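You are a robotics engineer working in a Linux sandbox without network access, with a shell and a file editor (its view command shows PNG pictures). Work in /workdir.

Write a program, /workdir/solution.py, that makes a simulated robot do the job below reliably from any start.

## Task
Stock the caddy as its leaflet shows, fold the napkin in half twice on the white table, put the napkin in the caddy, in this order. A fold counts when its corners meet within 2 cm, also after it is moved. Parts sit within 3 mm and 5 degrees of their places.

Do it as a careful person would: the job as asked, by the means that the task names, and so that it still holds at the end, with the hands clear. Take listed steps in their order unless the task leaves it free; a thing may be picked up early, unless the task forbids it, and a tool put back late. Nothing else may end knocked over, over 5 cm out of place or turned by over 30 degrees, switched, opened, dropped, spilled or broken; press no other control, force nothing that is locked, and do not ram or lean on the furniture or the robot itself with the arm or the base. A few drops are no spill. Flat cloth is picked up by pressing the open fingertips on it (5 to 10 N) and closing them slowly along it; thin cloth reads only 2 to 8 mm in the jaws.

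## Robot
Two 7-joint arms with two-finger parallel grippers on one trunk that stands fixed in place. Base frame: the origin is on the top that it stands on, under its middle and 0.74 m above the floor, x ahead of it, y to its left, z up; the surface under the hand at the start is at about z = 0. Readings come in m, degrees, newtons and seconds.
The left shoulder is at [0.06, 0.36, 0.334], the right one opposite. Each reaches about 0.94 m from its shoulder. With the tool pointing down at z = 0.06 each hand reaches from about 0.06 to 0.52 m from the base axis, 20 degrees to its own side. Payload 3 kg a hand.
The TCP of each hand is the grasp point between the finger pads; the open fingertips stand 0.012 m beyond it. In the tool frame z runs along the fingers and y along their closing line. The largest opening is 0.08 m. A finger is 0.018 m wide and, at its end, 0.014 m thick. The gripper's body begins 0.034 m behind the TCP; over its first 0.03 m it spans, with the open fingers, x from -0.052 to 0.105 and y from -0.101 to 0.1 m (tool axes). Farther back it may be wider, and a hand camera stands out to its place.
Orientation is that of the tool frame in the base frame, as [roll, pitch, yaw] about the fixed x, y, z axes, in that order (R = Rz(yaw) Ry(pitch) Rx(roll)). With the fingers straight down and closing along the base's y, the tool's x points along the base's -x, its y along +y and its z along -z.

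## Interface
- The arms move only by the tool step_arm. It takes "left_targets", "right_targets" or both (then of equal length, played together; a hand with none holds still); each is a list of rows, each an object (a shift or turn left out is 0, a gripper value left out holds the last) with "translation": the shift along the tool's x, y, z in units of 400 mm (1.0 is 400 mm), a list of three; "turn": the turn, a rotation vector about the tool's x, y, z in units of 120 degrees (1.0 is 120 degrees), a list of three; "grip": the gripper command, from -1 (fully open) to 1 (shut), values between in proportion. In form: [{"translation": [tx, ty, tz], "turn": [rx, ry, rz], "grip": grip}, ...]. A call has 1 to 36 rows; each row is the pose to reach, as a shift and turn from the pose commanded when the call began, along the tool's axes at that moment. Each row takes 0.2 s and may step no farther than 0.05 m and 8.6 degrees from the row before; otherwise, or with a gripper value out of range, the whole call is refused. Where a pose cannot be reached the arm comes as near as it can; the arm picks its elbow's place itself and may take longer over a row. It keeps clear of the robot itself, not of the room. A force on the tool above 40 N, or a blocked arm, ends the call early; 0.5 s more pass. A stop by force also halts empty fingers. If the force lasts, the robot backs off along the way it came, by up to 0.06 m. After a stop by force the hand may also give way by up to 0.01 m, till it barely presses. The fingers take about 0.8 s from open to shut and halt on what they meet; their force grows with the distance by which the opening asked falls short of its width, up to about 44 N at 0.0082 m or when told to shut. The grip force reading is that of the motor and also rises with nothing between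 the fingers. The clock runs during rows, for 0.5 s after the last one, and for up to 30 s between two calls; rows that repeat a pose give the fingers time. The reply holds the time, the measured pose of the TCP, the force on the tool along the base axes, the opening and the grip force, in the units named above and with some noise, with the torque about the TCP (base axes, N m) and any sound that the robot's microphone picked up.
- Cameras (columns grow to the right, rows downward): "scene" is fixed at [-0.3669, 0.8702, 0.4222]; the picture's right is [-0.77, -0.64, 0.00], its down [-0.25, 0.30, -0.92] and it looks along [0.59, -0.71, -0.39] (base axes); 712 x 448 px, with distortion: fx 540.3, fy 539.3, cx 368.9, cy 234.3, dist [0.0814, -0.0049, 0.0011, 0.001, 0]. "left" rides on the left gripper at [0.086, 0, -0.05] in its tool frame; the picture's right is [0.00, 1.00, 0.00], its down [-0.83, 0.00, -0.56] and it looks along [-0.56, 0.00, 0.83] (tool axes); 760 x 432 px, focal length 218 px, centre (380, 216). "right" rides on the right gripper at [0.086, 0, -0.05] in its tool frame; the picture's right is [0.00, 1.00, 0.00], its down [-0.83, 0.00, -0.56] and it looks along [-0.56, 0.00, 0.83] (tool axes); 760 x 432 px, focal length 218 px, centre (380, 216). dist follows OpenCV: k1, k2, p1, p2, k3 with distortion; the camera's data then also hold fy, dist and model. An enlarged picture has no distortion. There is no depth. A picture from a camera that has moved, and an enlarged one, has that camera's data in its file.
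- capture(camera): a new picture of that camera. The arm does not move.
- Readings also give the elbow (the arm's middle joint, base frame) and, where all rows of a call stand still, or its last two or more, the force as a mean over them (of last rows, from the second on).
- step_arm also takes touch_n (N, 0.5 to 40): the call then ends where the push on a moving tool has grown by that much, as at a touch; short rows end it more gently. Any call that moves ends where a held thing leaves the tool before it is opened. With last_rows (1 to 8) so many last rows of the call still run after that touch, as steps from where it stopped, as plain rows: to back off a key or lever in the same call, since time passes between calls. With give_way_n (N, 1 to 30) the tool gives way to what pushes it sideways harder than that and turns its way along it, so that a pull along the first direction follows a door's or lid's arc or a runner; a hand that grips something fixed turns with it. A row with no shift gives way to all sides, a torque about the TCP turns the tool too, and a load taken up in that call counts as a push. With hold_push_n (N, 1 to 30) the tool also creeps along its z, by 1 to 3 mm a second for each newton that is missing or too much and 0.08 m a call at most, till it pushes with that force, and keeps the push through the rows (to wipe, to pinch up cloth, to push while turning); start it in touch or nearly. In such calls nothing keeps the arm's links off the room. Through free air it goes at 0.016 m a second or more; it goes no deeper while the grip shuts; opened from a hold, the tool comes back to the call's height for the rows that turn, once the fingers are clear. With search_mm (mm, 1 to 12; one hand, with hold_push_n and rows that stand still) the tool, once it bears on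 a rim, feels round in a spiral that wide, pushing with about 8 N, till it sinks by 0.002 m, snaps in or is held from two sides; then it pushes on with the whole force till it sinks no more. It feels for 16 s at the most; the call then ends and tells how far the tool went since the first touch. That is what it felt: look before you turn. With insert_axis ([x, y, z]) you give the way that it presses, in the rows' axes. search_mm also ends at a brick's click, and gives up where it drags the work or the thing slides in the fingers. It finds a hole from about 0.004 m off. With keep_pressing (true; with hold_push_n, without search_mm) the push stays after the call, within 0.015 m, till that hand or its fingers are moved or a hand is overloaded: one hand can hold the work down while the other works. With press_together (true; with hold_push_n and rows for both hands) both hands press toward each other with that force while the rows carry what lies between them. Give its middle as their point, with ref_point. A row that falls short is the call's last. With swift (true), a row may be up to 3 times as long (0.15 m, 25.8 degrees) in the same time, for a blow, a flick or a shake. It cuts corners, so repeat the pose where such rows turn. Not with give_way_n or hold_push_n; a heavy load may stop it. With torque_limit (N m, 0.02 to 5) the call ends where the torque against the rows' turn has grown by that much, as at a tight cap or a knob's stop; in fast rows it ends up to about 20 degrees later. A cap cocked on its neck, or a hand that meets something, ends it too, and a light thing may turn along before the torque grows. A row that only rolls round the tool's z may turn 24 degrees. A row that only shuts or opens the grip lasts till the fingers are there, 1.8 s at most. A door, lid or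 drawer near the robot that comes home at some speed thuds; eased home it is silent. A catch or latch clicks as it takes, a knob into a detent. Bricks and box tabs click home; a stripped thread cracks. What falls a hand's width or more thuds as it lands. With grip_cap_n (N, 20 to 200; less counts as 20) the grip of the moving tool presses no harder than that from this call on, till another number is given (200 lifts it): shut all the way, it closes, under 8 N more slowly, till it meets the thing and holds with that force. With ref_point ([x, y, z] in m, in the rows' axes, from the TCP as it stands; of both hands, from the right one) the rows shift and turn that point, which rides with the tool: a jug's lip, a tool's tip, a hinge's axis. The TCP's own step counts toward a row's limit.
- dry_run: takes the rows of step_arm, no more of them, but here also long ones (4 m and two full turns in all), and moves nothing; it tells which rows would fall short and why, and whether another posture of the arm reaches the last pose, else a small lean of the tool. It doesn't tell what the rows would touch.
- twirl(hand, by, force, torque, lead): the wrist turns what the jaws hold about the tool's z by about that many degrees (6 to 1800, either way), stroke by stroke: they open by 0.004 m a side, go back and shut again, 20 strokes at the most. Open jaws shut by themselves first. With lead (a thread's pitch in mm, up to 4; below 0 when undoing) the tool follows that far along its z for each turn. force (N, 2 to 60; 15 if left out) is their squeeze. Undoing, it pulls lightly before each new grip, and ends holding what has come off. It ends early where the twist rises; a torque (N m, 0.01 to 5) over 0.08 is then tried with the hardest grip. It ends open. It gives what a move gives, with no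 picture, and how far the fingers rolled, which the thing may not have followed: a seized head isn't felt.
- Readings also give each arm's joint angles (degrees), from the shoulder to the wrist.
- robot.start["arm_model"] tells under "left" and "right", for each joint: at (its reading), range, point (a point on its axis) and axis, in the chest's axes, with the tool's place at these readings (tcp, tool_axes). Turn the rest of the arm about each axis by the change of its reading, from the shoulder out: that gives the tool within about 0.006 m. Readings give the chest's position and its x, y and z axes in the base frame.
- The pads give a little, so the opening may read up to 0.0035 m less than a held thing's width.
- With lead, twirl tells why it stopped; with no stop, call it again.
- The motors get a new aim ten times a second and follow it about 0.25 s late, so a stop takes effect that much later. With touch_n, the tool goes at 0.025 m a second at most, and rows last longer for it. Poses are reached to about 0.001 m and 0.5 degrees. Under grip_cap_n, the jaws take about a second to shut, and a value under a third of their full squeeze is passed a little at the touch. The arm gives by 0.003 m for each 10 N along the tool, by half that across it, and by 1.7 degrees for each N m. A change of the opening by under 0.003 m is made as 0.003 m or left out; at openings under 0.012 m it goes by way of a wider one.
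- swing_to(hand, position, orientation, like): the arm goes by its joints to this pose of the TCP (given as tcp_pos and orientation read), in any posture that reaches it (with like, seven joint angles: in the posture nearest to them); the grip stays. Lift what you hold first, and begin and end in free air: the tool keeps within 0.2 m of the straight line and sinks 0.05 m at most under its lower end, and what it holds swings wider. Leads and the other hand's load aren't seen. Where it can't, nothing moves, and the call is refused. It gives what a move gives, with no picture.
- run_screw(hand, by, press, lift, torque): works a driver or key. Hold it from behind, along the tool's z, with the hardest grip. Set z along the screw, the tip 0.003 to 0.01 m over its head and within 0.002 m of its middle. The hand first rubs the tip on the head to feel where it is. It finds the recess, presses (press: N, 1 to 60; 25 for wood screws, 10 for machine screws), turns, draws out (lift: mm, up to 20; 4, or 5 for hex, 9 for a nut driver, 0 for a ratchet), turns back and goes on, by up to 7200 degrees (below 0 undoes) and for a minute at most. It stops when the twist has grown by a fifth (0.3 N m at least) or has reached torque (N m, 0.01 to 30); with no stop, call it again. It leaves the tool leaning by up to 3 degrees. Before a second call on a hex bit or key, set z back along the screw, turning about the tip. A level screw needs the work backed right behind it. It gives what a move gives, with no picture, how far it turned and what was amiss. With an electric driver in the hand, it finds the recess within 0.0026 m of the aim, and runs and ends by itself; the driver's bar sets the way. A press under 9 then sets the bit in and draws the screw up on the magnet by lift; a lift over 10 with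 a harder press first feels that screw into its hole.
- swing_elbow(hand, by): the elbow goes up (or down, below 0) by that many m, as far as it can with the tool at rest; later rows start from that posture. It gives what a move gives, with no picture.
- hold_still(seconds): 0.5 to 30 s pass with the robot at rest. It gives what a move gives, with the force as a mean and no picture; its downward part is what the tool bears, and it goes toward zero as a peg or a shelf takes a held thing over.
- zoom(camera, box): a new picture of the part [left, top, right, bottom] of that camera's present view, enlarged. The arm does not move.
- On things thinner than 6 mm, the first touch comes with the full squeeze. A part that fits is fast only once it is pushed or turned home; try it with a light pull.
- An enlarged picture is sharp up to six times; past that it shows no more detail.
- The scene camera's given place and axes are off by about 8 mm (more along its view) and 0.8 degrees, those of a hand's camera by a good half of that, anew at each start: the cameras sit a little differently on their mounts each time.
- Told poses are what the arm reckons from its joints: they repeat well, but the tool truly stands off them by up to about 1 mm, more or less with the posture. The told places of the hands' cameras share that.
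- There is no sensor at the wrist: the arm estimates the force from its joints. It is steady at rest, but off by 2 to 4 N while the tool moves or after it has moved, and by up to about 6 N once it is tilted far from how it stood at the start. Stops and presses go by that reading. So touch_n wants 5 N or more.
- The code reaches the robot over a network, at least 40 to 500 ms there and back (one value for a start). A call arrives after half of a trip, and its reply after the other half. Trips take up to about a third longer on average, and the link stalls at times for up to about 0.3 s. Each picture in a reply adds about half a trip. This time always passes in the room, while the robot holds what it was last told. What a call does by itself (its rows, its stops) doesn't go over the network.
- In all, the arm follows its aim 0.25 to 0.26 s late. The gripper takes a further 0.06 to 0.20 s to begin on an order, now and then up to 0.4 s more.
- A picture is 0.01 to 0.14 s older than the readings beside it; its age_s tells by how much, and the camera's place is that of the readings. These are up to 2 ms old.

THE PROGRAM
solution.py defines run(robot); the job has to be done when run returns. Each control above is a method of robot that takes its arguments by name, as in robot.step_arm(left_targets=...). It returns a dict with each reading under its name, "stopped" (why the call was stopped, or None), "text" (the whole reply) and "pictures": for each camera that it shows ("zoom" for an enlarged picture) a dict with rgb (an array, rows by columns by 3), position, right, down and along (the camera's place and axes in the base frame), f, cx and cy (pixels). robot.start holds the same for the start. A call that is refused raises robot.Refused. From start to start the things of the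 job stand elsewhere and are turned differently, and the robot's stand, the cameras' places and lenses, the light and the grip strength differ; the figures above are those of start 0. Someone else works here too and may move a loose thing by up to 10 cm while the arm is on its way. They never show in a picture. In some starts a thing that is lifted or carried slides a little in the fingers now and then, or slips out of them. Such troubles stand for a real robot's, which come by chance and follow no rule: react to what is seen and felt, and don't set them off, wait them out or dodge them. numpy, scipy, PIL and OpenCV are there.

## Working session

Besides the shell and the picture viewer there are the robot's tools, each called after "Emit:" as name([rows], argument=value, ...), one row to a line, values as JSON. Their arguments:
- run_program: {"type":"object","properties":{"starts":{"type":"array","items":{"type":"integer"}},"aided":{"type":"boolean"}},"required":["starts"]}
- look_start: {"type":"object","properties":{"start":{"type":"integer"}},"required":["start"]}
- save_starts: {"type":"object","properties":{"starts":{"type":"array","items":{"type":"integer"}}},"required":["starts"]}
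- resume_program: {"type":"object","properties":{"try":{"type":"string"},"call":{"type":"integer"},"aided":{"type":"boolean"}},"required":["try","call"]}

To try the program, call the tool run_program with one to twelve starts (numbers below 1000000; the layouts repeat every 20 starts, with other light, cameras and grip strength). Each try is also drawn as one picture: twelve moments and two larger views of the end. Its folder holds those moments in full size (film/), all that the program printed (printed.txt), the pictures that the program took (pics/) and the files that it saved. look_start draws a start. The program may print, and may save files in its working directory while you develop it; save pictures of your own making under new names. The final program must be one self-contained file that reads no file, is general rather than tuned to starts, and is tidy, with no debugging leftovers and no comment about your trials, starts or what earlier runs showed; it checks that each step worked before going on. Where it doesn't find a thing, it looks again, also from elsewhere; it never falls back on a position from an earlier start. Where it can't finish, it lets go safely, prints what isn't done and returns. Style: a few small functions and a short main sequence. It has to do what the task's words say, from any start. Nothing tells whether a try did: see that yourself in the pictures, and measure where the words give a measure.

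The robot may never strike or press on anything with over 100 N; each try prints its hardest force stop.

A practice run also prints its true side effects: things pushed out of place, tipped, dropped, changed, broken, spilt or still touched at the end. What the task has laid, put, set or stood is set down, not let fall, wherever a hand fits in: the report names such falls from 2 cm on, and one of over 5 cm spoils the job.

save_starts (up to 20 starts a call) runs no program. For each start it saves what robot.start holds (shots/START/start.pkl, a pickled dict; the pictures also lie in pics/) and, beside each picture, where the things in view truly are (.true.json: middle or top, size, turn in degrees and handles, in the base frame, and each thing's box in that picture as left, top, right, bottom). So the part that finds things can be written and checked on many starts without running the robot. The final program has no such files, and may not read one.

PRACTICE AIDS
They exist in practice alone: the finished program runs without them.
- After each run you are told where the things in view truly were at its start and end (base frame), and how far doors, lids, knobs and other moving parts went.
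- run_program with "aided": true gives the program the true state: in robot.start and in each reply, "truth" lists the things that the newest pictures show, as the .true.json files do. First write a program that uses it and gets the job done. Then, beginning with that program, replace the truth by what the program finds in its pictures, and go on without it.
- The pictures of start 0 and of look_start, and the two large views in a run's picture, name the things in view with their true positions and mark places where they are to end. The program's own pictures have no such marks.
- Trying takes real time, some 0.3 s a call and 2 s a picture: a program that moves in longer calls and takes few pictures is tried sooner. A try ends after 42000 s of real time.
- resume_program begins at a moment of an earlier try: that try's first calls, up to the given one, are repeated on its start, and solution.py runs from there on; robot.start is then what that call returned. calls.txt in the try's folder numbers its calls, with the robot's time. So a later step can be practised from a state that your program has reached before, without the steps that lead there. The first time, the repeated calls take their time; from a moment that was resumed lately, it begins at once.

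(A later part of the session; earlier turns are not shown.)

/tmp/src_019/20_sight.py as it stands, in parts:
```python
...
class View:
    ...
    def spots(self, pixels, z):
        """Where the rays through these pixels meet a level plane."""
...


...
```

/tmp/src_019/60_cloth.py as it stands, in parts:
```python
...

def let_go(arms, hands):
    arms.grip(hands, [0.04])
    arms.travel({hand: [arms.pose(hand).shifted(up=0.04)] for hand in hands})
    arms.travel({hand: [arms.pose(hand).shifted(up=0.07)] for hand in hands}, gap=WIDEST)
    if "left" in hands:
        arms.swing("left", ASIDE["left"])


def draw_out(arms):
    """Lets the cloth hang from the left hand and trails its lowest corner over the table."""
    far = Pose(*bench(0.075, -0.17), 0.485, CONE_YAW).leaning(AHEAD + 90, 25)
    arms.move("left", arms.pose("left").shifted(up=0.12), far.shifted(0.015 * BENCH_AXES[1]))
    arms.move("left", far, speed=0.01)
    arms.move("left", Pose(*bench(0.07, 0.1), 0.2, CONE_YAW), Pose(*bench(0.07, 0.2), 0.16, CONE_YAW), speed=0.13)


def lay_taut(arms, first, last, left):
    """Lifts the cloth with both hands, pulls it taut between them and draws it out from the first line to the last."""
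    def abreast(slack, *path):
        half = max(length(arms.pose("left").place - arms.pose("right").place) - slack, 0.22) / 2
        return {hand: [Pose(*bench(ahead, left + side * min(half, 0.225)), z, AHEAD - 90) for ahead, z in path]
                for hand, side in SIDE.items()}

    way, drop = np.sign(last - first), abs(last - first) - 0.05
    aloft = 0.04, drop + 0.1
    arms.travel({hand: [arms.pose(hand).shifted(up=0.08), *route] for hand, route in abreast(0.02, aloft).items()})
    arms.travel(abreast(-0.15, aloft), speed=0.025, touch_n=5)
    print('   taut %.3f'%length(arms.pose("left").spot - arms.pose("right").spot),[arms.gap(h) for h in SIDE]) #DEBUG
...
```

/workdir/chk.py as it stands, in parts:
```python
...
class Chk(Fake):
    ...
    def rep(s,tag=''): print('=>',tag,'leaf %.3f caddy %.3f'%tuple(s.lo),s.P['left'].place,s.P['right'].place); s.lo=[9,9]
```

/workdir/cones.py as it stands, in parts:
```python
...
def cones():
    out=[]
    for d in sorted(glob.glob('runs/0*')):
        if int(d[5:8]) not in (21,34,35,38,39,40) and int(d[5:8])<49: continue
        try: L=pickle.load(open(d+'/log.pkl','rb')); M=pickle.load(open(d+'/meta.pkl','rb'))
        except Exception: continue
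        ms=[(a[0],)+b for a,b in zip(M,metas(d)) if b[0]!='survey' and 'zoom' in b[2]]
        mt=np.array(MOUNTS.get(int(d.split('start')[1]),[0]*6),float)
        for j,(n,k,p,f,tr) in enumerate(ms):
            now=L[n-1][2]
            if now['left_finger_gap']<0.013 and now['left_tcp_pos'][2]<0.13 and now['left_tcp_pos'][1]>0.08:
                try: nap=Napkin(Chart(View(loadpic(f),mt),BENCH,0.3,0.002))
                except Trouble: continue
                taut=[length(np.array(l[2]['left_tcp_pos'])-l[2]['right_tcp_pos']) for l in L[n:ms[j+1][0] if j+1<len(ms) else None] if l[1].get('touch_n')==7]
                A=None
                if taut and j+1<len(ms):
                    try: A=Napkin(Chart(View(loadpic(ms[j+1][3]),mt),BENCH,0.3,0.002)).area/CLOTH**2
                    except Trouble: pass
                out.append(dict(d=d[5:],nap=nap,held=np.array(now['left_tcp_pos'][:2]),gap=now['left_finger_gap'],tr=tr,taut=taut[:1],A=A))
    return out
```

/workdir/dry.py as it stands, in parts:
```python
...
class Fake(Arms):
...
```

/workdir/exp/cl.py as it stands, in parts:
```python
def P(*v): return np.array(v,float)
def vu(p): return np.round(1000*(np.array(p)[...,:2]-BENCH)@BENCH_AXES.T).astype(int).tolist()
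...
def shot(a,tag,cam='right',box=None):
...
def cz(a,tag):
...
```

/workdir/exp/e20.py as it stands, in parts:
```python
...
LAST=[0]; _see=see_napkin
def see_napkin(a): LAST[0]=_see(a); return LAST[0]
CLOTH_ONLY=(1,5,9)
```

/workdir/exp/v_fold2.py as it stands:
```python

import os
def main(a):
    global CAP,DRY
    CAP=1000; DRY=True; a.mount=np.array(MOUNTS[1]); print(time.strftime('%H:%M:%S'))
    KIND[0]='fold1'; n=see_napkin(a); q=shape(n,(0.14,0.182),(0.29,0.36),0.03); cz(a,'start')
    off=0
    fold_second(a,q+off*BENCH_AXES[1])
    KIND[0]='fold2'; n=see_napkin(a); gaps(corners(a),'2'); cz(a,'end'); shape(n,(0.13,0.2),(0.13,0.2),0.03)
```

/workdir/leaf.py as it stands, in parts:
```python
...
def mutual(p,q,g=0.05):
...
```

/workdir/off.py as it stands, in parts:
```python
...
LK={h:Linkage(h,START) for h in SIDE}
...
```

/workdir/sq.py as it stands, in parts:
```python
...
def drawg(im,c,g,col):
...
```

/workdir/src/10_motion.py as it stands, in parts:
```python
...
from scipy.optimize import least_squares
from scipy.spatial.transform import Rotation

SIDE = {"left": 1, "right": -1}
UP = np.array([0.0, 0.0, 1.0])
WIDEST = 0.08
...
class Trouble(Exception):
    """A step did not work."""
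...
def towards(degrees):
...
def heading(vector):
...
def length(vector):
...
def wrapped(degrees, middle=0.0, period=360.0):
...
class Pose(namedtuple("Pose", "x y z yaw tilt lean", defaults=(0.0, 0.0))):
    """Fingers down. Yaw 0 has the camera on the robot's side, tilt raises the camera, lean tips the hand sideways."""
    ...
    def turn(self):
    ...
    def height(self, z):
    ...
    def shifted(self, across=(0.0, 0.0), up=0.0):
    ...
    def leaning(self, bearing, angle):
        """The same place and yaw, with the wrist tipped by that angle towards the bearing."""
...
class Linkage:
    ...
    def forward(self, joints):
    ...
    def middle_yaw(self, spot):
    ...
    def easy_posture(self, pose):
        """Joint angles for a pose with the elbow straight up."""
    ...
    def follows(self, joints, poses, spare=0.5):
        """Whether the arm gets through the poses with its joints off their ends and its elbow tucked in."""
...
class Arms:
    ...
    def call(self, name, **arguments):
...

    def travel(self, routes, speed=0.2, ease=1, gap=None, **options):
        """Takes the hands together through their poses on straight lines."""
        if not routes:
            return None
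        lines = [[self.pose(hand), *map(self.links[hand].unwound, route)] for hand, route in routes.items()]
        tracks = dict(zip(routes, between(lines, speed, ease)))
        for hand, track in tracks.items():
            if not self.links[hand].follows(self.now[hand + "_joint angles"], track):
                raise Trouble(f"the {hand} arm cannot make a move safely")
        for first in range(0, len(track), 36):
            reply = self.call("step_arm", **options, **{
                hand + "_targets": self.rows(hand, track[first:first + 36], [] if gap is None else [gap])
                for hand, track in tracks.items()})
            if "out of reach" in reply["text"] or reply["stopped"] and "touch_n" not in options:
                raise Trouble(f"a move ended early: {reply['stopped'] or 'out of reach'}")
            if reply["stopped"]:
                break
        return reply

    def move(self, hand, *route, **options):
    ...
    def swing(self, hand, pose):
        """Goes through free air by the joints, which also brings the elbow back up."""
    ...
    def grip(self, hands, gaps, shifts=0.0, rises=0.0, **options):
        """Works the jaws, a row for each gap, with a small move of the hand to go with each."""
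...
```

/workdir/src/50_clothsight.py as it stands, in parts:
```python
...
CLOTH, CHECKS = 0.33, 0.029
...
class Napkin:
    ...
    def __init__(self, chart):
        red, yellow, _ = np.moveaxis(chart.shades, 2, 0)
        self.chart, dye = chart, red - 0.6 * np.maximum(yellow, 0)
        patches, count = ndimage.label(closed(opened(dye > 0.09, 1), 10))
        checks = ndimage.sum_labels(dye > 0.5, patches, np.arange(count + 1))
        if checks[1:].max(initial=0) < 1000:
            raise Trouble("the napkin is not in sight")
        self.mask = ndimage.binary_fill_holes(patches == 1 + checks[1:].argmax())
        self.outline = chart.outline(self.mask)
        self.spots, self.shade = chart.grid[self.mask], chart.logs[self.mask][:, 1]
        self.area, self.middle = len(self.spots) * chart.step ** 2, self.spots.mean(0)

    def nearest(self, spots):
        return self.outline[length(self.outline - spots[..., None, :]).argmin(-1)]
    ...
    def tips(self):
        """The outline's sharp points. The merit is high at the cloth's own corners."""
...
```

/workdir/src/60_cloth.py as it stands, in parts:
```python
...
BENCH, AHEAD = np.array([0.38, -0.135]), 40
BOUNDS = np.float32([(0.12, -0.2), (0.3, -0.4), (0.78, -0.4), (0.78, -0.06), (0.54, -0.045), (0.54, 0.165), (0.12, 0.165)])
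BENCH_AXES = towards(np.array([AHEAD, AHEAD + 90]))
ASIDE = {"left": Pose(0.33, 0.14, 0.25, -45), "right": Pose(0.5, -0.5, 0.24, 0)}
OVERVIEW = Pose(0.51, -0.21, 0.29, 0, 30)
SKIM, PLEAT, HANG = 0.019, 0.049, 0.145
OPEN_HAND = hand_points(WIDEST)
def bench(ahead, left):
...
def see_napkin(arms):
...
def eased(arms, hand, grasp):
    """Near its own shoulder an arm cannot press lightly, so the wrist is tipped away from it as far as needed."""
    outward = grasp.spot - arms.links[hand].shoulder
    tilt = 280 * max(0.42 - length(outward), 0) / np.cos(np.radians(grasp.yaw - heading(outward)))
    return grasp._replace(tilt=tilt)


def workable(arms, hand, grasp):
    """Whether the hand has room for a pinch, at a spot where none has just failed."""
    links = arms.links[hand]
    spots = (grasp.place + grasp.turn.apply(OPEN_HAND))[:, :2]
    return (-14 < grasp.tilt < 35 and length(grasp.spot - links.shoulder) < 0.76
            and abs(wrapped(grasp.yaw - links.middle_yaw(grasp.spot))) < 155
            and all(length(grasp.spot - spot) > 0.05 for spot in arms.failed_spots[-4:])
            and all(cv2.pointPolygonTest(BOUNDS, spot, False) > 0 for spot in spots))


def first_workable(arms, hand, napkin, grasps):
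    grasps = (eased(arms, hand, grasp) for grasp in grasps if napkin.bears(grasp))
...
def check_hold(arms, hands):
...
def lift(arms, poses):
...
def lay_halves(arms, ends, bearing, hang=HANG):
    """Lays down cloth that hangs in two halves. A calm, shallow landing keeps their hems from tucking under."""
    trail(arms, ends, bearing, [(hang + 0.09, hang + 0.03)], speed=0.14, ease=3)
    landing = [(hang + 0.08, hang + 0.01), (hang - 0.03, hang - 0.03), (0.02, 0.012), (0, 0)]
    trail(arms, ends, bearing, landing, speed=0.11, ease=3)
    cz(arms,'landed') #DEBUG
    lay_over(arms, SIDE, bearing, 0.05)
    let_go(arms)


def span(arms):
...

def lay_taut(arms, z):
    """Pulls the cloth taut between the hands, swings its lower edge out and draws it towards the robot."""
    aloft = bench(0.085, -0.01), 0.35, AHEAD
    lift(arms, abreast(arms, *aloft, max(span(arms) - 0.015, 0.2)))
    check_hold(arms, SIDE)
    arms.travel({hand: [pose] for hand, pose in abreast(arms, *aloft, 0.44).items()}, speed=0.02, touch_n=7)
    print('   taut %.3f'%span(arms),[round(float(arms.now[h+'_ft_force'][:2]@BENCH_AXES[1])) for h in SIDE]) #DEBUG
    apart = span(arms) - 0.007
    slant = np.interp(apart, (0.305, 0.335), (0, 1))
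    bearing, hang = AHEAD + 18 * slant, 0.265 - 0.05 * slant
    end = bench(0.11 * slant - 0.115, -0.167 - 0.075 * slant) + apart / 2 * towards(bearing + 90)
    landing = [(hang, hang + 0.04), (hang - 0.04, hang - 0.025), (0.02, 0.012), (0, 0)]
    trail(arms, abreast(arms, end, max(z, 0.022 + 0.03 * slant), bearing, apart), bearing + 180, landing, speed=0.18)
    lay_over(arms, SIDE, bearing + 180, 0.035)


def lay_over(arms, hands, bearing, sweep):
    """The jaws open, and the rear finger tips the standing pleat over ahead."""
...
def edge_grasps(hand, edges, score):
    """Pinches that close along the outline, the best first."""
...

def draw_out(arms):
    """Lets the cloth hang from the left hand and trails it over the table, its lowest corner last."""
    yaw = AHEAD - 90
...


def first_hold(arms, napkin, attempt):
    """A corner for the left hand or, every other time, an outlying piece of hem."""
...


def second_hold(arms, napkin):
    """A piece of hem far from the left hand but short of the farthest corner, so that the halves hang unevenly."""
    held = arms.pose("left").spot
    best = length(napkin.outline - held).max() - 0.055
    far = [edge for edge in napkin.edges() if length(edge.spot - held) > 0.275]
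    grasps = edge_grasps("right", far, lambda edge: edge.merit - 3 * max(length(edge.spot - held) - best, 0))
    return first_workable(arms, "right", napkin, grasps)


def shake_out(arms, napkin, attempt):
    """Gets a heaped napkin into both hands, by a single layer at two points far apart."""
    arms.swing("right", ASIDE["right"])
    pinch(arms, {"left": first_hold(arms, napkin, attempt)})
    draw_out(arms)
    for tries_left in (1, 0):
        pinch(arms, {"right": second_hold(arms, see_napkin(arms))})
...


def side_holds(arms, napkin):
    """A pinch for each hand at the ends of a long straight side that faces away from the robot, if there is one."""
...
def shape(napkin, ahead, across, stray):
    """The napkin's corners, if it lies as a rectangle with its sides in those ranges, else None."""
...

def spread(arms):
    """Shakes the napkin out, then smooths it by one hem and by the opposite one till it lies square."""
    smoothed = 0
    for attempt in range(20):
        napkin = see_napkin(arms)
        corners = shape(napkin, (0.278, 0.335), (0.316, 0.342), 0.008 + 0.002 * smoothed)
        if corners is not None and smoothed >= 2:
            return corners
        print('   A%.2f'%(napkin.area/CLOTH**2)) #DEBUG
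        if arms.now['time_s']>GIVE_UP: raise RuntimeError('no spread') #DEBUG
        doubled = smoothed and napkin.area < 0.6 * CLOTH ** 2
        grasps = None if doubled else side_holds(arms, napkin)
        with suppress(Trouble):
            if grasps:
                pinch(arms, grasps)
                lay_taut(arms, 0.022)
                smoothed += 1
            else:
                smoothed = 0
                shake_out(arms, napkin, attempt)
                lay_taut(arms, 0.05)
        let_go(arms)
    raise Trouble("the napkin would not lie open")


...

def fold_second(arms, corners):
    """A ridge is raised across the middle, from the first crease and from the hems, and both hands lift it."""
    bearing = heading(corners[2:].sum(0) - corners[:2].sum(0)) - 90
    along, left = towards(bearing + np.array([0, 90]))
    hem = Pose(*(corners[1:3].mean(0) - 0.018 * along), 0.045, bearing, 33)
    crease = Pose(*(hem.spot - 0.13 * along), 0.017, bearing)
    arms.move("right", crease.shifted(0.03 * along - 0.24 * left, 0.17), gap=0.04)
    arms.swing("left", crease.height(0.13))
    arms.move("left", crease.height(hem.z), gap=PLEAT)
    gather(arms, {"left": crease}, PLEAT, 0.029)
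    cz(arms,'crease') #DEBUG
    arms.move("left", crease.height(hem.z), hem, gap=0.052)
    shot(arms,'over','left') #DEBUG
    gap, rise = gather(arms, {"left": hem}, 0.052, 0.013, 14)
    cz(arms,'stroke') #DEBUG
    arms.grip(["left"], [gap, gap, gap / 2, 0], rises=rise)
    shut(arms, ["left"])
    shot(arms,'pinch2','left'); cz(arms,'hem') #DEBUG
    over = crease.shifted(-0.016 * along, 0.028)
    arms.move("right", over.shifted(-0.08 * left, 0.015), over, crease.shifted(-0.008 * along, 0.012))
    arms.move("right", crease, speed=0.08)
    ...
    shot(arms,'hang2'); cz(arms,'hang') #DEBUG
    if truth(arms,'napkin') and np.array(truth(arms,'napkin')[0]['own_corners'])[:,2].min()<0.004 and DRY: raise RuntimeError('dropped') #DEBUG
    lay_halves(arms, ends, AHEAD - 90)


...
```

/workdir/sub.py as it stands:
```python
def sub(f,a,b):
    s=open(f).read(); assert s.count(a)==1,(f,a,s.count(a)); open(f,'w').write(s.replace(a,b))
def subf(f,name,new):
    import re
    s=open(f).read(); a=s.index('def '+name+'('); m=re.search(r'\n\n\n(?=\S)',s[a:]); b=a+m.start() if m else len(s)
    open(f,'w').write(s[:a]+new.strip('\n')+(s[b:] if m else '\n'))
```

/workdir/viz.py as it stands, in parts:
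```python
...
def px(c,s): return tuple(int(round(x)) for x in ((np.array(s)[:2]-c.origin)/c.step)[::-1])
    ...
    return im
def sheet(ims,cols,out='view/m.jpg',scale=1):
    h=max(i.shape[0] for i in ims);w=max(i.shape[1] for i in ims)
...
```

```bash
cd /workdir && grep -l swing_elbow runs/*/calls.txt | head; python3 - <<'E'
import pickle,glob,numpy as np
for d in sorted(glob.glob('runs/03[48]*')):
    L=pickle.load(open(d+'/log.pkl','rb'))
    J=[(now['right_joint angles'],now['right_elbow']) for n,kw,now in L if kw.get('touch_n') in(6,8)]
    if J: print(d,[ (round(j[2]),round(j[3])) for j,e in J], round(min(now['right_elbow'][1] for n,kw,now in L),3))
L=pickle.load(open('runs/038_start14/log.pkl','rb'))
for n,kw,now in L[:48]:
    if n!='zoom': print(n[:5],now['right_tcp_pos'],np.round(now['right_joint angles']).astype(int).tolist())
E
```

```text
runs/034_start12 [(4, 163), (8, 150), (5, 158), (7, 148), (-1, 154), (3, 145), (-3, 166), (0, 139), (9, 167), (-3, 138), (-2, 169), (1, 136), (-10, 166), (0, 137), (-2, 164), (-6, 144)] -0.462
runs/034_start13 [(4, 163), (9, 151), (5, 158), (3, 148), (-7, 154), (2, 146), (-5, 166), (0, 139), (9, 168), (-6, 138), (-5, 170), (-2, 137), (-2, 137), (-2, 137), (-2, 137), (-2, 137), (-2, 136), (-2, 138), (-2, 137), (-2, 137), (-2, 136), (-2, 138), (-2, 137), (-2, 137), (4, 136), (-7, 166), (2, 137), (0, 165), (-4, 144)] -0.466
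runs/034_start14 [(12, 162), (15, 150), (14, 158), (18, 158), (3, 148), (-6, 154), (-1, 146), (-5, 166), (-6, 139), (2, 166), (-9, 138), (-8, 170), (-5, 135), (-15, 166), (-4, 138), (-4, 138), (-4, 138), (-6, 164), (-12, 144)] -0.458
runs/038_start12 [(4, 163), (8, 150), (6, 158), (2, 148), (-6, 154), (-2, 145), (-6, 166), (-5, 139), (4, 167), (-11, 138), (-9, 169), (-6, 136), (-16, 166), (-6, 137), (-7, 163), (-11, 144)] -0.456
runs/038_start13 [(5, 163), (9, 151), (5, 159), (3, 148), (-6, 154), (-2, 146), (-2, 146), (-2, 146), (-7, 166), (-6, 140), (0, 167), (-13, 138), (-11, 170), (-7, 135), (-15, 168), (-12, 140), (-11, 163), (-19, 144)] -0.449
runs/038_start14 [(10, 163), (16, 150), (16, 158)] -0.451
swing [0.4361, -0.5406, 0.3466] [-25, -24, 0, 141, 0, 63, -26]
step_ [0.4597, -0.4194, 0.2996] [-19, -4, 12, 126, -3, 88, -6]
captu [0.4597, -0.4194, 0.2996] [-19, -4, 12, 126, -3, 88, -6]
step_ [0.3708, -0.5251, 0.2105] [-3, -25, -28, 162, -17, 42, -153]
step_ [0.3702, -0.5233, 0.2099] [-18, -23, -11, 163, -7, 40, -70]
step_ [0.3701, -0.5247, 0.2101] [-33, -23, 6, 163, 4, 40, 12]
step_ [0.3695, -0.5238, 0.2095] [-49, -25, 24, 163, 15, 41, 94]
step_ [0.4008, -0.4469, 0.1262] [-30, -7, 18, 165, 6, 22, 12]
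step_ [0.4026, -0.4471, 0.0966] [-32, 0, 18, 164, 0, 16, 16]
step_ [0.4011, -0.446, 0.095] [-32, 0, 18, 165, 0, 16, 16]
step_ [0.4022, -0.4468, 0.0961] [-32, 0, 18, 164, 0, 16, 16]
step_ [0.4017, -0.4469, 0.0521] [-28, 10, 10, 163, -15, 7, 26]
step_ [0.4016, -0.4468, 0.0521] [-28, 10, 10, 163, -15, 7, 27]
step_ [0.4758, -0.4341, 0.1281] [-32, 2, 21, 152, -1, 26, 20]
step_ [0.4757, -0.4326, 0.0778] [-34, 12, 21, 152, -15, 17, 31]
step_ [0.4772, -0.4321, 0.0777] [-34, 12, 21, 151, -15, 18, 31]
step_ [0.4758, -0.4329, 0.0779] [-34, 12, 21, 151, -15, 18, 31]
step_ [0.4771, -0.4315, 0.0519] [-30, 17, 16, 150, -20, 14, 35]
step_ [0.4761, -0.4325, 0.0519] [-31, 17, 17, 150, -19, 14, 34]
step_ [0.4756, -0.4314, 0.1219] [-37, 4, 27, 152, -3, 25, 22]
step_ [0.4025, -0.5207, 0.1266] [-47, -4, 22, 160, 4, 23, 92]
step_ [0.4008, -0.5207, 0.0955] [-48, 3, 22, 160, -3, 17, 97]
step_ [0.4016, -0.5199, 0.0961] [-47, 3, 21, 160, -4, 17, 98]
step_ [0.4015, -0.52, 0.0521] [-46, 13, 16, 158, -21, 10, 110]
step_ [0.4015, -0.5201, 0.0522] [-46, 13, 16, 158, -21, 10, 110]
step_ [0.4759, -0.4906, 0.1271] [-48, 5, 30, 150, -6, 26, 107]
step_ [0.4768, -0.4911, 0.0779] [-42, 14, 21, 148, -16, 19, 114]
step_ [0.4771, -0.49, 0.078] [-42, 14, 22, 149, -15, 19, 114]
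step_ [0.4773, -0.4898, 0.0775] [-42, 14, 21, 148, -16, 19, 114]
step_ [0.4765, -0.4901, 0.2008] [-43, -7, 27, 148, 5, 39, 99]
step_ [0.4605, -0.4202, 0.3] [-27, -4, 20, 126, -2, 88, -7]
captu [0.4605, -0.4202, 0.3] [-27, -4, 20, 126, -2, 88, -7]
step_ [0.4596, -0.2002, 0.2994] [-13, -1, 31, 122, 9, 87, 15]
captu [0.4596, -0.2002, 0.2994] [-13, -1, 31, 122, 9, 87, 15]
step_ [0.3723, -0.5187, 0.2108] [-9, -25, -20, 163, -13, 41, -156]
step_ [0.3716, -0.517, 0.2097] [-23, -23, -5, 163, -3, 41, -74]
step_ [0.3723, -0.5173, 0.2097] [-38, -24, 13, 163, 8, 40, 10]
```

```bash
cd /workdir && cp -r src src_bak_ctx11 && python3 - <<'E'
from sub import *
f='src/10_motion.py'
sub(f,'''        for hand, track in tracks.items():
            if not self.links[hand].follows(self.now[hand + "_joint angles"], track):
                raise Trouble(f"the {hand} arm cannot make a move safely")
''','''        for hand, track in tracks.items():
            self.prepare(hand, track)
''')
sub(f,'''    def travel(self,''','''    def prepare(self, hand, track):
        """Makes sure that the arm can follow the track, if need be by raising an elbow that has drifted aside."""
        if not self.links[hand].follows(self.now[hand + "_joint angles"], track):
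            self.call("swing_elbow", hand=hand, by=0.1)
            print('   elbow',hand,np.round(self.now[hand + "_joint angles"]).astype(int).tolist()) #DEBUG
            if not self.links[hand].follows(self.now[hand + "_joint angles"], track):
                raise Trouble(f"the {hand} arm cannot make a move safely")

    def travel(self,''')
f='src/60_cloth.py'
sub(f,'0.42 - length(outward)','0.432 - length(outward)')
subf(f,'workable','''
def workable(arms, hand, grasp):
    """Whether the hand has room for a pinch, at a spot where none has just failed."""
    links, left = arms.links[hand], arms.pose("left")
    points = grasp.place + grasp.turn.apply(OPEN_HAND)
    return (-14 < grasp.tilt < 37 and length(grasp.spot - links.shoulder) < 0.76
            and abs(wrapped(grasp.yaw - links.middle_yaw(grasp.spot))) < 155
            and all(length(grasp.spot - spot) > 0.05 for spot in arms.failed_spots[-4:])
            and all(cv2.pointPolygonTest(BOUNDS, spot, False) > 0 for spot in points[:, :2])
            and (arms.gap("left") > 0.03 or cdist(points, left.place + left.turn.apply(OPEN_HAND)).min() > 0.05))
''')
sub('src/10_motion.py','from scipy.spatial.transform','from scipy.spatial.distance import cdist\nfrom scipy.spatial.transform')
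subf(f,'shut','''
def shut(arms, hands, rise=0.0):
    """Eases off the table and shuts the jaws. Where the cloth halts them early, they bite again."""
    gap = max(map(arms.gap, hands))
    arms.grip(hands, [gap, gap, gap / 2, 0], rises=rise)
    for k in range(4):
        loose = [hand for hand in hands if arms.now[hand + "_grasp_force"] < 13 or arms.gap(hand) > 0.006]
        if loose:
            print('   reshut',[(h,arms.gap(h),arms.now[h+'_grasp_force']) for h in loose]) #DEBUG
            if k: arms.grip(loose, [max(map(arms.gap, loose)) + 0.008])
            arms.grip(loose, [0], grip_cap_n=40)
    print('   pinch',*[(h,vu(arms.pose(h).spot),round(arms.pose(h).yaw),round(arms.pose(h).tilt),arms.gap(h),round(arms.now[h+'_grasp_force'])) for h in hands],round(arms.now['time_s'])) #DEBUG
    check_hold(arms, hands)
''')
subf(f,'gather','''
def stroke(arms, hands, widths, push, pinning=(0.0, 0.0)):
    """Works the jaws through the widths with the fingertips pressed on the cloth. The pinning finger stays put."""
    gaps = [widths[0]] * 5
    for width in widths[1:]:
        gaps += [*np.linspace(gaps[-1], width, int(abs(gaps[-1] - width) / 0.0036) + 2)[1:]]
    shifts, down = np.outer(gaps[0] - np.array(gaps), pinning) / 2, arms.pose([*hands][-1]).turn.inv().apply(-UP)
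    stopped = arms.grip(hands, gaps, shifts, hold_push_n=push, insert_axis=down.tolist(), grip_cap_n=200)["stopped"]
    if stopped and "left the tool" not in stopped:
        raise Trouble(f"a pinch ended early: {stopped}")
    return stopped


def skim(arms, grasps):
    arms.travel({hand: [grasp.height(SKIM + abs(grasp.tilt) / 10000)] for hand, grasp in grasps.items()})


def gather(arms, grasps, wide, push=8, **options):
    """Pushes up a pleat and takes hold of it."""
    skim(arms, grasps)
    for _ in range(3):
        stopped = stroke(arms, grasps, (wide, 0.013), push, **options)
        wide = max(map(arms.gap, grasps))
        if wide < 0.022:
            break
    shut(arms, grasps, 0.0015 + 0.0003 * push * (not stopped))
''')
subf(f,'pinch','''
def pinch(arms, grasps, **options):
    if None in grasps.values():
        raise Trouble("the napkin cannot be pinched where it lies")
    arms.failed_spots += [grasp.spot for grasp in grasps.values()]
    for hand, grasp in grasps.items():
        arms.swing(hand, grasp.height(0.13))
    arms.travel({hand: [grasp.height(0.045)] for hand, grasp in grasps.items()}, gap=PLEAT)
    gather(arms, grasps, PLEAT, **options)
    arms.failed_spots.clear()
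''')
sub(f,'''    lay_over(arms, SIDE, bearing, 0.05)
    let_go(arms)
''','''    lay_over(arms, SIDE, bearing, 0.05)
    stand_back(arms)
''')
sub(f,'def lay_taut(arms, z):','def lay_taut(arms, z, releasing):')
sub(f,'    lay_over(arms, SIDE, bearing + 180, 0.035)','    lay_over(arms, releasing, bearing + 180, 0.035)\n    let_go(arms, releasing)')
subf(f,'let_go','''
def let_go(arms, hands):
    """Sets down what the hands hold and raises them."""
    holding = [hand for hand in hands if arms.gap(hand) < 0.03]
    astray = {hand: arms.pose(hand) for hand in holding if max(arms.pose(hand)[1:3]) > 0.08}
    with suppress(Trouble):
        arms.travel({hand: [pose._replace(y=min(pose.y, 0.05), z=0.06)] for hand, pose in astray.items()}, speed=0.12)
    if holding:
        arms.grip(holding, [0.04], rises=0.004)
    low = {hand: arms.pose(hand) for hand in hands if arms.pose(hand).z < 0.12}
    outward = np.clip(max([0, *((BENCH - pose.spot) @ BENCH_AXES[0] - 0.05 for pose in low.values())]), 0, 0.08)
    arms.travel({hand: [pose.height(0.05)] for hand, pose in low.items() if pose.z < 0.04})
    with suppress(Trouble):
        arms.travel({hand: [pose.shifted(up=0.04), pose.shifted(outward * BENCH_AXES[0]).height(0.15)]
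                     for hand, pose in low.items()}, gap=WIDEST)


def stand_back(arms):
    """Frees both hands and takes the left one out of the picture."""
    let_go(arms, SIDE)
    way = ASIDE["left"].spot - arms.pose("left").spot
    with suppress(Trouble):
        if span(arms) < 0.2:
            arms.move("left", arms.pose("left").shifted(0.45 * way, 0.03))
    if length(arms.pose("left").place - ASIDE["left"].place) > 0.01:
        arms.swing("left", ASIDE["left"])
''')
E
grep -n "let_go" src/*.py exp/e20.py
```

```text
src/60_cloth.py:151:    let_go(arms, releasing)
src/60_cloth.py:160:def let_go(arms, hands):
src/60_cloth.py:178:    let_go(arms, SIDE)
src/60_cloth.py:279:        let_go(arms)
src/60_cloth.py:340:    if DRY: arms.move('right',gate.height(0.04)); lay_over(arms,['right'],-90,0.035); return let_go(arms) #DEBUG
exp/e20.py:25:      except Trouble: let_go(a)
```

```bash
cd /workdir && python3 - <<'E'
from sub import *
f='src/60_cloth.py'
subf(f,'draw_out','''
def draw_out(arms, heaped):
    """Trails the cloth over the table from the left hand. A heap first hangs, so that its lowest corner comes last."""
    yaw = AHEAD - 90
    route = [arms.pose("left").height(0.07)]
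    if heaped:
        far = Pose(*bench(0.01, -0.165), 0.475, yaw).leaning(AHEAD + 90, 25)
        arms.move("left", route.pop().height(0.13), far.shifted(0.015 * BENCH_AXES[1]))
        arms.move("left", far, speed=0.01)
    route += [Pose(*bench(0.115, 0.22), 0.09, yaw), Pose(*bench(0.135, 0.27), 0.08, yaw - 20)]
    arms.move("left", *route, speed=0.14)
    check_hold(arms, ["left"])
''')
subf(f,'first_hold','''
def first_hold(arms, napkin):
    """A corner for the left hand, the leftmost one if the cloth lies open, or else an outlying piece of hem."""
    pull = BENCH_AXES[1] * (0 if napkin.heaped else 3)
    corners = [Pose(*(tip.spot + depth * towards(tip.inward)), 0, tip.inward + turn)
               for tip in sorted(napkin.tips(), key=lambda tip: -tip.merit - tip.spot @ pull) if tip.merit > 0.2
               for depth, turn in product((0.04, 0.052), (0, 180))]
    hems = edge_grasps("left", napkin.edges(), lambda edge: edge.merit + 2 * length(edge.spot - napkin.middle))
    return first_workable(arms, "left", napkin, corners + hems)
''')
subf(f,'second_hold','''
def second_hold(arms, napkin):
    """A piece of hem by a corner next to the held one. Near the opposite corner, the halves would hang together."""
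    held = arms.pose("left").spot
    farthest = min(length(napkin.outline - held).max() - 0.07, CLOTH)
    corners = [tip.spot for tip in napkin.tips() if tip.merit > 0.3 and 0.22 < length(tip.spot - held) < farthest]

    def score(edge):
        away = length(edge.spot - held)
        by_corner = any(length(edge.spot - corner) < 0.06 for corner in corners)
        return edge.merit + 0.3 * by_corner - 5 * max(away - farthest, 0.24 - away, 0)

    edges = [edge for edge in napkin.edges() if length(edge.spot - held) > 0.215]
    return first_workable(arms, "right", napkin, edge_grasps("right", edges, score))
''')
subf(f,'shake_out','''
def shake_out(arms, napkin):
    """The left hand keeps a corner while the right one tries hems, till the cloth falls open between them."""
    arms.swing("right", ASIDE["right"])
    pinch(arms, {"left": first_hold(arms, napkin)})
    draw_out(arms, napkin.heaped)
    arms.failed_spots.append(arms.pose("left").spot)
    for laid in range(3):
        napkin = see_napkin(arms)
        if laid and not napkin.heaped:
            return
        pinch(arms, {"right": second_hold(arms, napkin)})
        lay_taut(arms, 0.05, ["right"])
''')
sub('src/50_clothsight.py','''self.spots.mean(0)
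''','''self.spots.mean(0)
        self.heaped = self.area < 0.53 * CLOTH ** 2
''')
E
cat dry.py | head -3; head -5 viz.py; cat > t1.py <<'E'
from cones import *
from dry import Fake,LK
ims=[]
for c in cones():
    a=Fake(); a.P['left']=Pose(*c['held'],0.08,-70)
    n=c['nap']; g=second_hold(a,n)
    im=np.ascontiguousarray(n.chart.rgb.astype(np.uint8)); drawg(im,n.chart,g,(0,200,0))
    for t in [t for t in c['tr'] or [] if t['name']=='napkin']:
        for i,q in enumerate(t['own_corners']): cv2.circle(im,px(n.chart,q),6,(0,0,255),-1)
    im=im[120:520,80:600].copy()
    cv2.putText(im,c['d']+(' %.2f'%length(g.spot-c['held']) if g else '')+' %.2f'%(n.area/CLOTH**2),(3,24),0,0.9,(0,0,0),2); ims.append(cv2.resize(im,None,fx=0.5,fy=0.5,interpolation=cv2.INTER_AREA))
print(len(ims))
while len(ims)%6: ims.append(ims[0]*0)
cv2.imwrite('view/m.jpg',np.vstack([np.hstack(ims[i:i+6]) for i in range(0,len(ims),6)])[...,::-1])
E
rm -f view/m.jpg; python3 t1.py
```

```text
from off import *
import off
class Fake(Arms):
from off import *
from PIL import Image
def px(c,s): return tuple(int(round(x)) for x in ((np.array(s)[:2]-c.origin)/c.step)[::-1])
def drawnap(n,label=''):
    c=n.chart; im=np.ascontiguousarray(c.rgb.astype(np.uint8))
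95
```

```bash
cd /workdir; python3 -c "
import cv2; im=cv2.imread('view/m.jpg'); print(im.shape)"; python3 - <<'E'
from cones import *
from collections import Counter
print(Counter(c['d'] for c in cones()))
E
```

```text
(3200, 1560, 3)
Counter({'039_start6': 8, '039_start8': 8, '039_start9': 8, '038_start5': 7, '039_start11': 7, '039_start7': 7, '038_start12': 6, '038_start1': 5, '038_start13': 4, '035_start9': 3, '021_start2': 2, '021_start5': 2, '021_start6': 2, '021_start7': 2, '021_start8': 2, '035_start1': 2, '035_start5': 2, '038_start9': 2, '021_start0': 1, '021_start1': 1, '021_start10': 1, '021_start11': 1, '021_start3': 1, '021_start4': 1, '021_start9': 1, '035_start10': 1, '035_start4': 1, '035_start8': 1, '040_start1': 1, '040_start2': 1, '040_start3': 1, '040_start4': 1, '040_start5': 1, '040_start6': 1})
```

```bash
cd /workdir && python3 -c "
import cv2; im=cv2.imread('view/m.jpg'); cv2.imwrite('view/m1.jpg',im[:1000])"
```

```text
(no output)
```

View /workdir/view/m1.jpg

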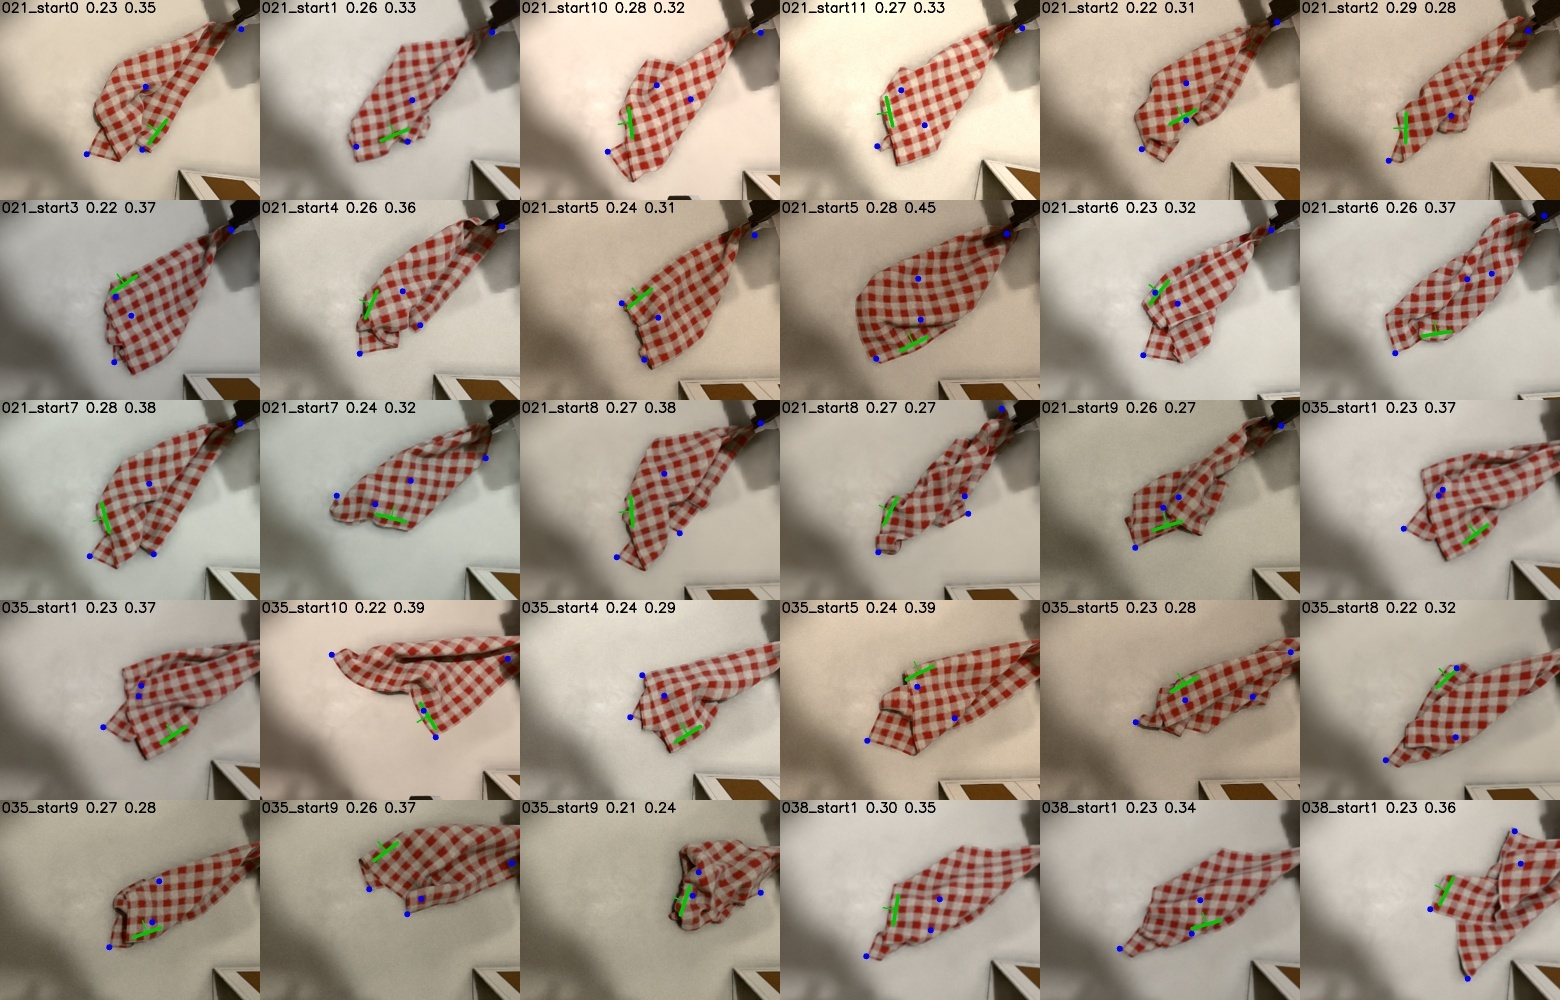

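```bash
cd /workdir && python3 - <<'E'
from sub import *
f='src/60_cloth.py'
subf(f,'spread','''
def spread(arms):
    """Shakes the napkin out, then smooths it by one hem and by the opposite one till it lies square."""
    smoothed = 0
    for _ in range(14):
        stand_back(arms)
        napkin = see_napkin(arms)
        corners = shape(napkin, (0.278, 0.335), (0.316, 0.342), 0.008 + 0.002 * smoothed)
        if corners is not None and smoothed >= 2:
            return corners
        if arms.now['time_s']>GIVE_UP: raise RuntimeError('no spread') #DEBUG
        grasps = None if napkin.heaped or smoothed > 4 else side_holds(arms, napkin)
        with suppress(Trouble):
            if grasps:
                pinch(arms, grasps)
                lay_taut(arms, 0.022, SIDE)
                smoothed += 1
            else:
                smoothed = 0
                shake_out(arms, napkin)
    raise Trouble("the napkin would not lie open")
''')
subf(f,'fold_second','''
def fold_second(arms, corners):
    """A ridge is raised across the middle, at the first crease and at the hems, and both hands lift it."""
    bearing = heading(corners[2:].sum(0) - corners[:2].sum(0)) - 90
    along, left = towards(bearing + np.array([0, 90]))
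    hem = Pose(*(corners[1:3].mean(0) - 0.018 * along), 0.045, bearing, 33)
    crease = Pose(*(hem.spot - 0.13 * along), 0.017, bearing)
    arms.move("right", crease.shifted(0.03 * along - 0.24 * left, 0.17), gap=0.04)
    raise_ridge(arms, crease.height(hem.z), hem)
    shot(arms,'pinch2','left'); cz(arms,'hem') #DEBUG
    over = crease.shifted(-0.016 * along, 0.028)
    arms.move("right", over.shifted(-0.08 * left, 0.015), over, crease.shifted(-0.008 * along, 0.012))
    arms.move("right", crease, speed=0.08)
    shut(arms, ["right"])
    cz(arms,'both') #DEBUG
    ends = {"left": Pose(*bench(0.07, -0.115), 0.023, AHEAD, 33), "right": Pose(*bench(-0.06, -0.115), 0.02, AHEAD)}
    lift(arms, {hand: end.shifted(0.12 * left, HANG + 0.03) for hand, end in ends.items()})
    shot(arms,'hang2'); cz(arms,'hang') #DEBUG
    lay_halves(arms, ends, AHEAD - 90)
''')
sub(f,'def fold_second(','''def raise_ridge(arms, crease, hem):
    """A wide stroke buckles both layers, so that a narrow one then gathers them together."""
    arms.swing("left", crease.height(0.13))
    arms.move("left", crease, gap=PLEAT)
    skim(arms, {"left": crease})
    stroke(arms, ["left"], (PLEAT, 0.029), 8)
    cz(arms,'crease') #DEBUG
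    arms.move("left", crease)
    arms.move("left", hem, gap=WIDEST)
    skim(arms, {"left": hem})
    stroke(arms, ["left"], (WIDEST, 0.048, 0.07), 8)
    cz(arms,'pre') #DEBUG
    arms.grip(["left"], [0.07, 0.07, 0.044], rises=0.009)
    gather(arms, {"left": hem}, 0.044, 12)


def fold_second(''')
sub(f,'return let_go(arms) #DEBUG','return stand_back(arms) #DEBUG')
sub('exp/e20.py','except Trouble: let_go(a)','except Trouble: pass')
sub('exp/e20.py','LAST[0]=_see(a); return','LAST[0]=_see(a); print("   A%.2f"%(LAST[0].area/CLOTH**2)); return')
E
cat > t2.py <<'E'
from chk import *
import off
for taut in (0.27,0.33,0.42):
    a=Chk(); a.swing('left',Pose(*bench(0.135,0.27),0.08,-70)); a.swing('right',Pose(*bench(0.12,0.03),0.015,40)); a.taut=taut
    lay_taut(a,0.05,['right']); a.rep(taut); print(a.P['left'],a.P['right'],mutual(a.P['left'],OVERVIEW))
    for h in SIDE: print(LK[h].forward(a.now[h+'_joint angles'])[3][[3,5]].round(2).tolist())
print(LK['right'].forward(LK['right'].easy_posture(OVERVIEW))[3][[3,5]].round(2).tolist())
print(LK['right'].forward(LK['right'].easy_posture(Pose(0.44,-0.05,0.015,40)))[3][[3,5]].round(2).tolist())
E
python3 t2.py; ./build.sh exp/mounts.py exp/cl.py exp/v_fold2.py
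```

```text
l4/1 r37/-1 l40/0 r48/-1    taut 0.274 [0, 0]
l35/-1 r9/-1 r3/-1 r3/-0 r2/2 => 0.27 leaf 0.046 caddy 0.005 [ 0.23 -0.13  0.05] [ 0.43 -0.31  0.15]
Pose(x=np.float64(0.227822280719992), y=np.float64(-0.13254989642420478), z=np.float64(0.05), yaw=np.float64(-66.42366562500263), tilt=np.float64(0.0), lean=np.float64(0.0)) Pose(x=np.float64(0.4337224197993236), y=np.float64(-0.3079245546789271), z=np.float64(0.15), yaw=np.float64(43.57633437499736), tilt=np.float64(0.0), lean=np.float64(0.0)) 0.15747988850413533
[[0.16, 0.17, 0.58], [0.21, -0.05, 0.26]]
[[0.1, -0.37, 0.66], [0.35, -0.33, 0.36]]
l4/1 r37/-1 l35/2 r48/-1    taut 0.337 [0, 0]
l30/2 r29/-2 r24/-2 r24/-2 r23/-0 => 0.33 leaf 0.046 caddy 0.016 [ 0.24 -0.14  0.05] [ 0.5  -0.35  0.15]
Pose(x=np.float64(0.23940464576123588), y=np.float64(-0.1366146949522833), z=np.float64(0.05), yaw=np.float64(-51.39415338251575), tilt=np.float64(0.0), lean=np.float64(0.0)) Pose(x=np.float64(0.4951305675497916), y=np.float64(-0.3499934588378952), z=np.float64(0.15), yaw=np.float64(58.60584661748423), tilt=np.float64(0.0), lean=np.float64(0.0)) 0.14709237858858223
[[0.17, 0.17, 0.58], [0.22, -0.05, 0.26]]
[[0.15, -0.36, 0.65], [0.41, -0.35, 0.36]]
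l4/1 r37/-1 l28/5 r48/-1    taut 0.424 [0, 0]
l18/5 r33/-2 r28/-2 r28/-2 r27/-1 => 0.42 leaf 0.046 caddy 0.018 [ 0.18 -0.1   0.05] [ 0.51 -0.35  0.15]
Pose(x=np.float64(0.17795143690856205), y=np.float64(-0.10253482403019311), z=np.float64(0.052), yaw=np.float64(-48.423665625002656), tilt=np.float64(0.0), lean=np.float64(0.0)) Pose(x=np.float64(0.5131772050803854), y=np.float64(-0.35327837664870027), z=np.float64(0.15), yaw=np.float64(61.57633437499735), tilt=np.float64(0.0), lean=np.float64(0.0)) 0.21429049983828422
[[0.15, 0.19, 0.59], [0.18, -0.01, 0.26]]
[[0.16, -0.35, 0.65], [0.43, -0.35, 0.36]]
[[0.18, -0.33, 0.64], [0.54, -0.23, 0.51]]
[[0.23, -0.22, 0.57], [0.37, -0.11, 0.22]]
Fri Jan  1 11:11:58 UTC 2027
```

```bash
cd /workdir && python3 - <<'E'
from sub import *
f='src/60_cloth.py'
subf(f,'workable','''
def clear_of_left(arms, grasp):
    """Whether the right hand and forearm would keep off the left hand."""
    left, forearm = arms.pose("left"), np.linspace(arms.links["right"].shoulder, grasp.spot)
    hands = [pose.place + pose.turn.apply(OPEN_HAND) for pose in (left, grasp)]
    return cdist(*hands).min() > 0.05 and length(forearm - left.spot).min() > 0.115


def workable(arms, hand, grasp):
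    """Whether the hand has room for a pinch, at a spot where none has just failed."""
    links = arms.links[hand]
    spots = (grasp.place + grasp.turn.apply(OPEN_HAND))[:, :2]
    return (-14 < grasp.tilt < 37 and length(grasp.spot - links.shoulder) < 0.76
            and abs(wrapped(grasp.yaw - links.middle_yaw(grasp.spot))) < 155
            and all(length(grasp.spot - spot) > 0.05 for spot in arms.failed_spots[-4:])
            and all(cv2.pointPolygonTest(BOUNDS, spot, False) > 0 for spot in spots)
            and (arms.gap("left") > 0.03 or clear_of_left(arms, grasp)))
''')
E
./build.sh exp/mounts.py exp/cl.py exp/v_fold2.py
```

```text
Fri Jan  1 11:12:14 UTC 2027
```

Emit:
resume_program(try="038_start1", call=79, aided=true)

```text
start 1: the program ran to its end; ended at 251 s after 37 calls; force stops 0; side effects: none; picture: runs/049_start1/film.png
truly, at the start (base frame, m): white salt shaker middle [0.402, -0.447, 0.04], turned 90.0 degrees; black pepper shaker middle [0.402, -0.52, 0.04], turned 90.0 degrees; hot sauce bottle middle [0.402, -0.593, 0.064], turned -90.0 degrees; honey pot middle [0.328, -0.56, 0.031], turned 90.0 degrees; honey pot lid middle [0.328, -0.48, 0.021], turned 90.0 degrees; steel shaker cap middle [0.254, -0.447, 0.014], turned 90.0 degrees; steel shaker cap middle [0.254, -0.52, 0.014], turned 90.0 degrees; black sauce cap middle [0.254, -0.593, 0.015], turned 90.0 degrees; napkin middle [0.411, -0.239, 0.024], its own corners [[0.364, -0.354, 0.004], [0.411, -0.261, 0.001], [0.502, -0.132, 0.001], [0.342, -0.228, 0.006]], 22% lying open; white table top [0.365, -0.085, 0.0], turned -90.0 degrees; caddy top [0.328, -0.52, 0.006], turned -90.0 degrees; wooden table caddy middle [0.357, -0.52, 0.011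], turned -90.0 degrees; leaflet middle [0.632, 0.268, 0.133], turned -95.0 degrees
truly, at the end (base frame, m): white salt shaker middle [0.402, -0.447, 0.04], turned 90.0 degrees; black pepper shaker middle [0.402, -0.52, 0.04], turned 90.0 degrees; hot sauce bottle middle [0.402, -0.593, 0.064], turned -90.0 degrees; honey pot middle [0.328, -0.56, 0.031], turned 90.0 degrees; honey pot lid middle [0.328, -0.48, 0.021], turned 90.0 degrees; steel shaker cap middle [0.254, -0.447, 0.014], turned 90.0 degrees; steel shaker cap middle [0.254, -0.52, 0.014], turned 90.0 degrees; black sauce cap middle [0.254, -0.593, 0.015], turned 90.0 degrees; napkin middle [0.369, -0.18, 0.008], its own corners [[0.43, -0.056, 0.001], [0.425, -0.062, 0.002], [0.245, -0.127, 0.001], [0.33, -0.183, 0.001]], 35% lying open; white table top [0.365, -0.085, 0.0], turned -90.0 degrees; caddy top [0.328, -0.52, 0.006], turned -90.0 degrees; blue shorts middle [0.334, 0.352, 0.04], its own corners (two of the hem, then the upper outer ends) [[0.391, 0.168, 0.034], [0.407, 0.186, 0.042], [0.487, 0.3, 0.033], [0.487, 0.289, 0.042]], the middle of its top edge [0.495, 0.48, 0.048], 33% lying open; folded beige shorts middle [0.346, 0.325, 0.024], turned -89.0 degrees; folded grey shorts middle [0.338, 0.322, 0.008], turned -91.0 degrees; leaflet middle [0.632, 0.268, 0.133], turned -95.0 degrees; wooden table caddy middle [0.357, -0.52, 0.011], turned -90.0 degrees
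```

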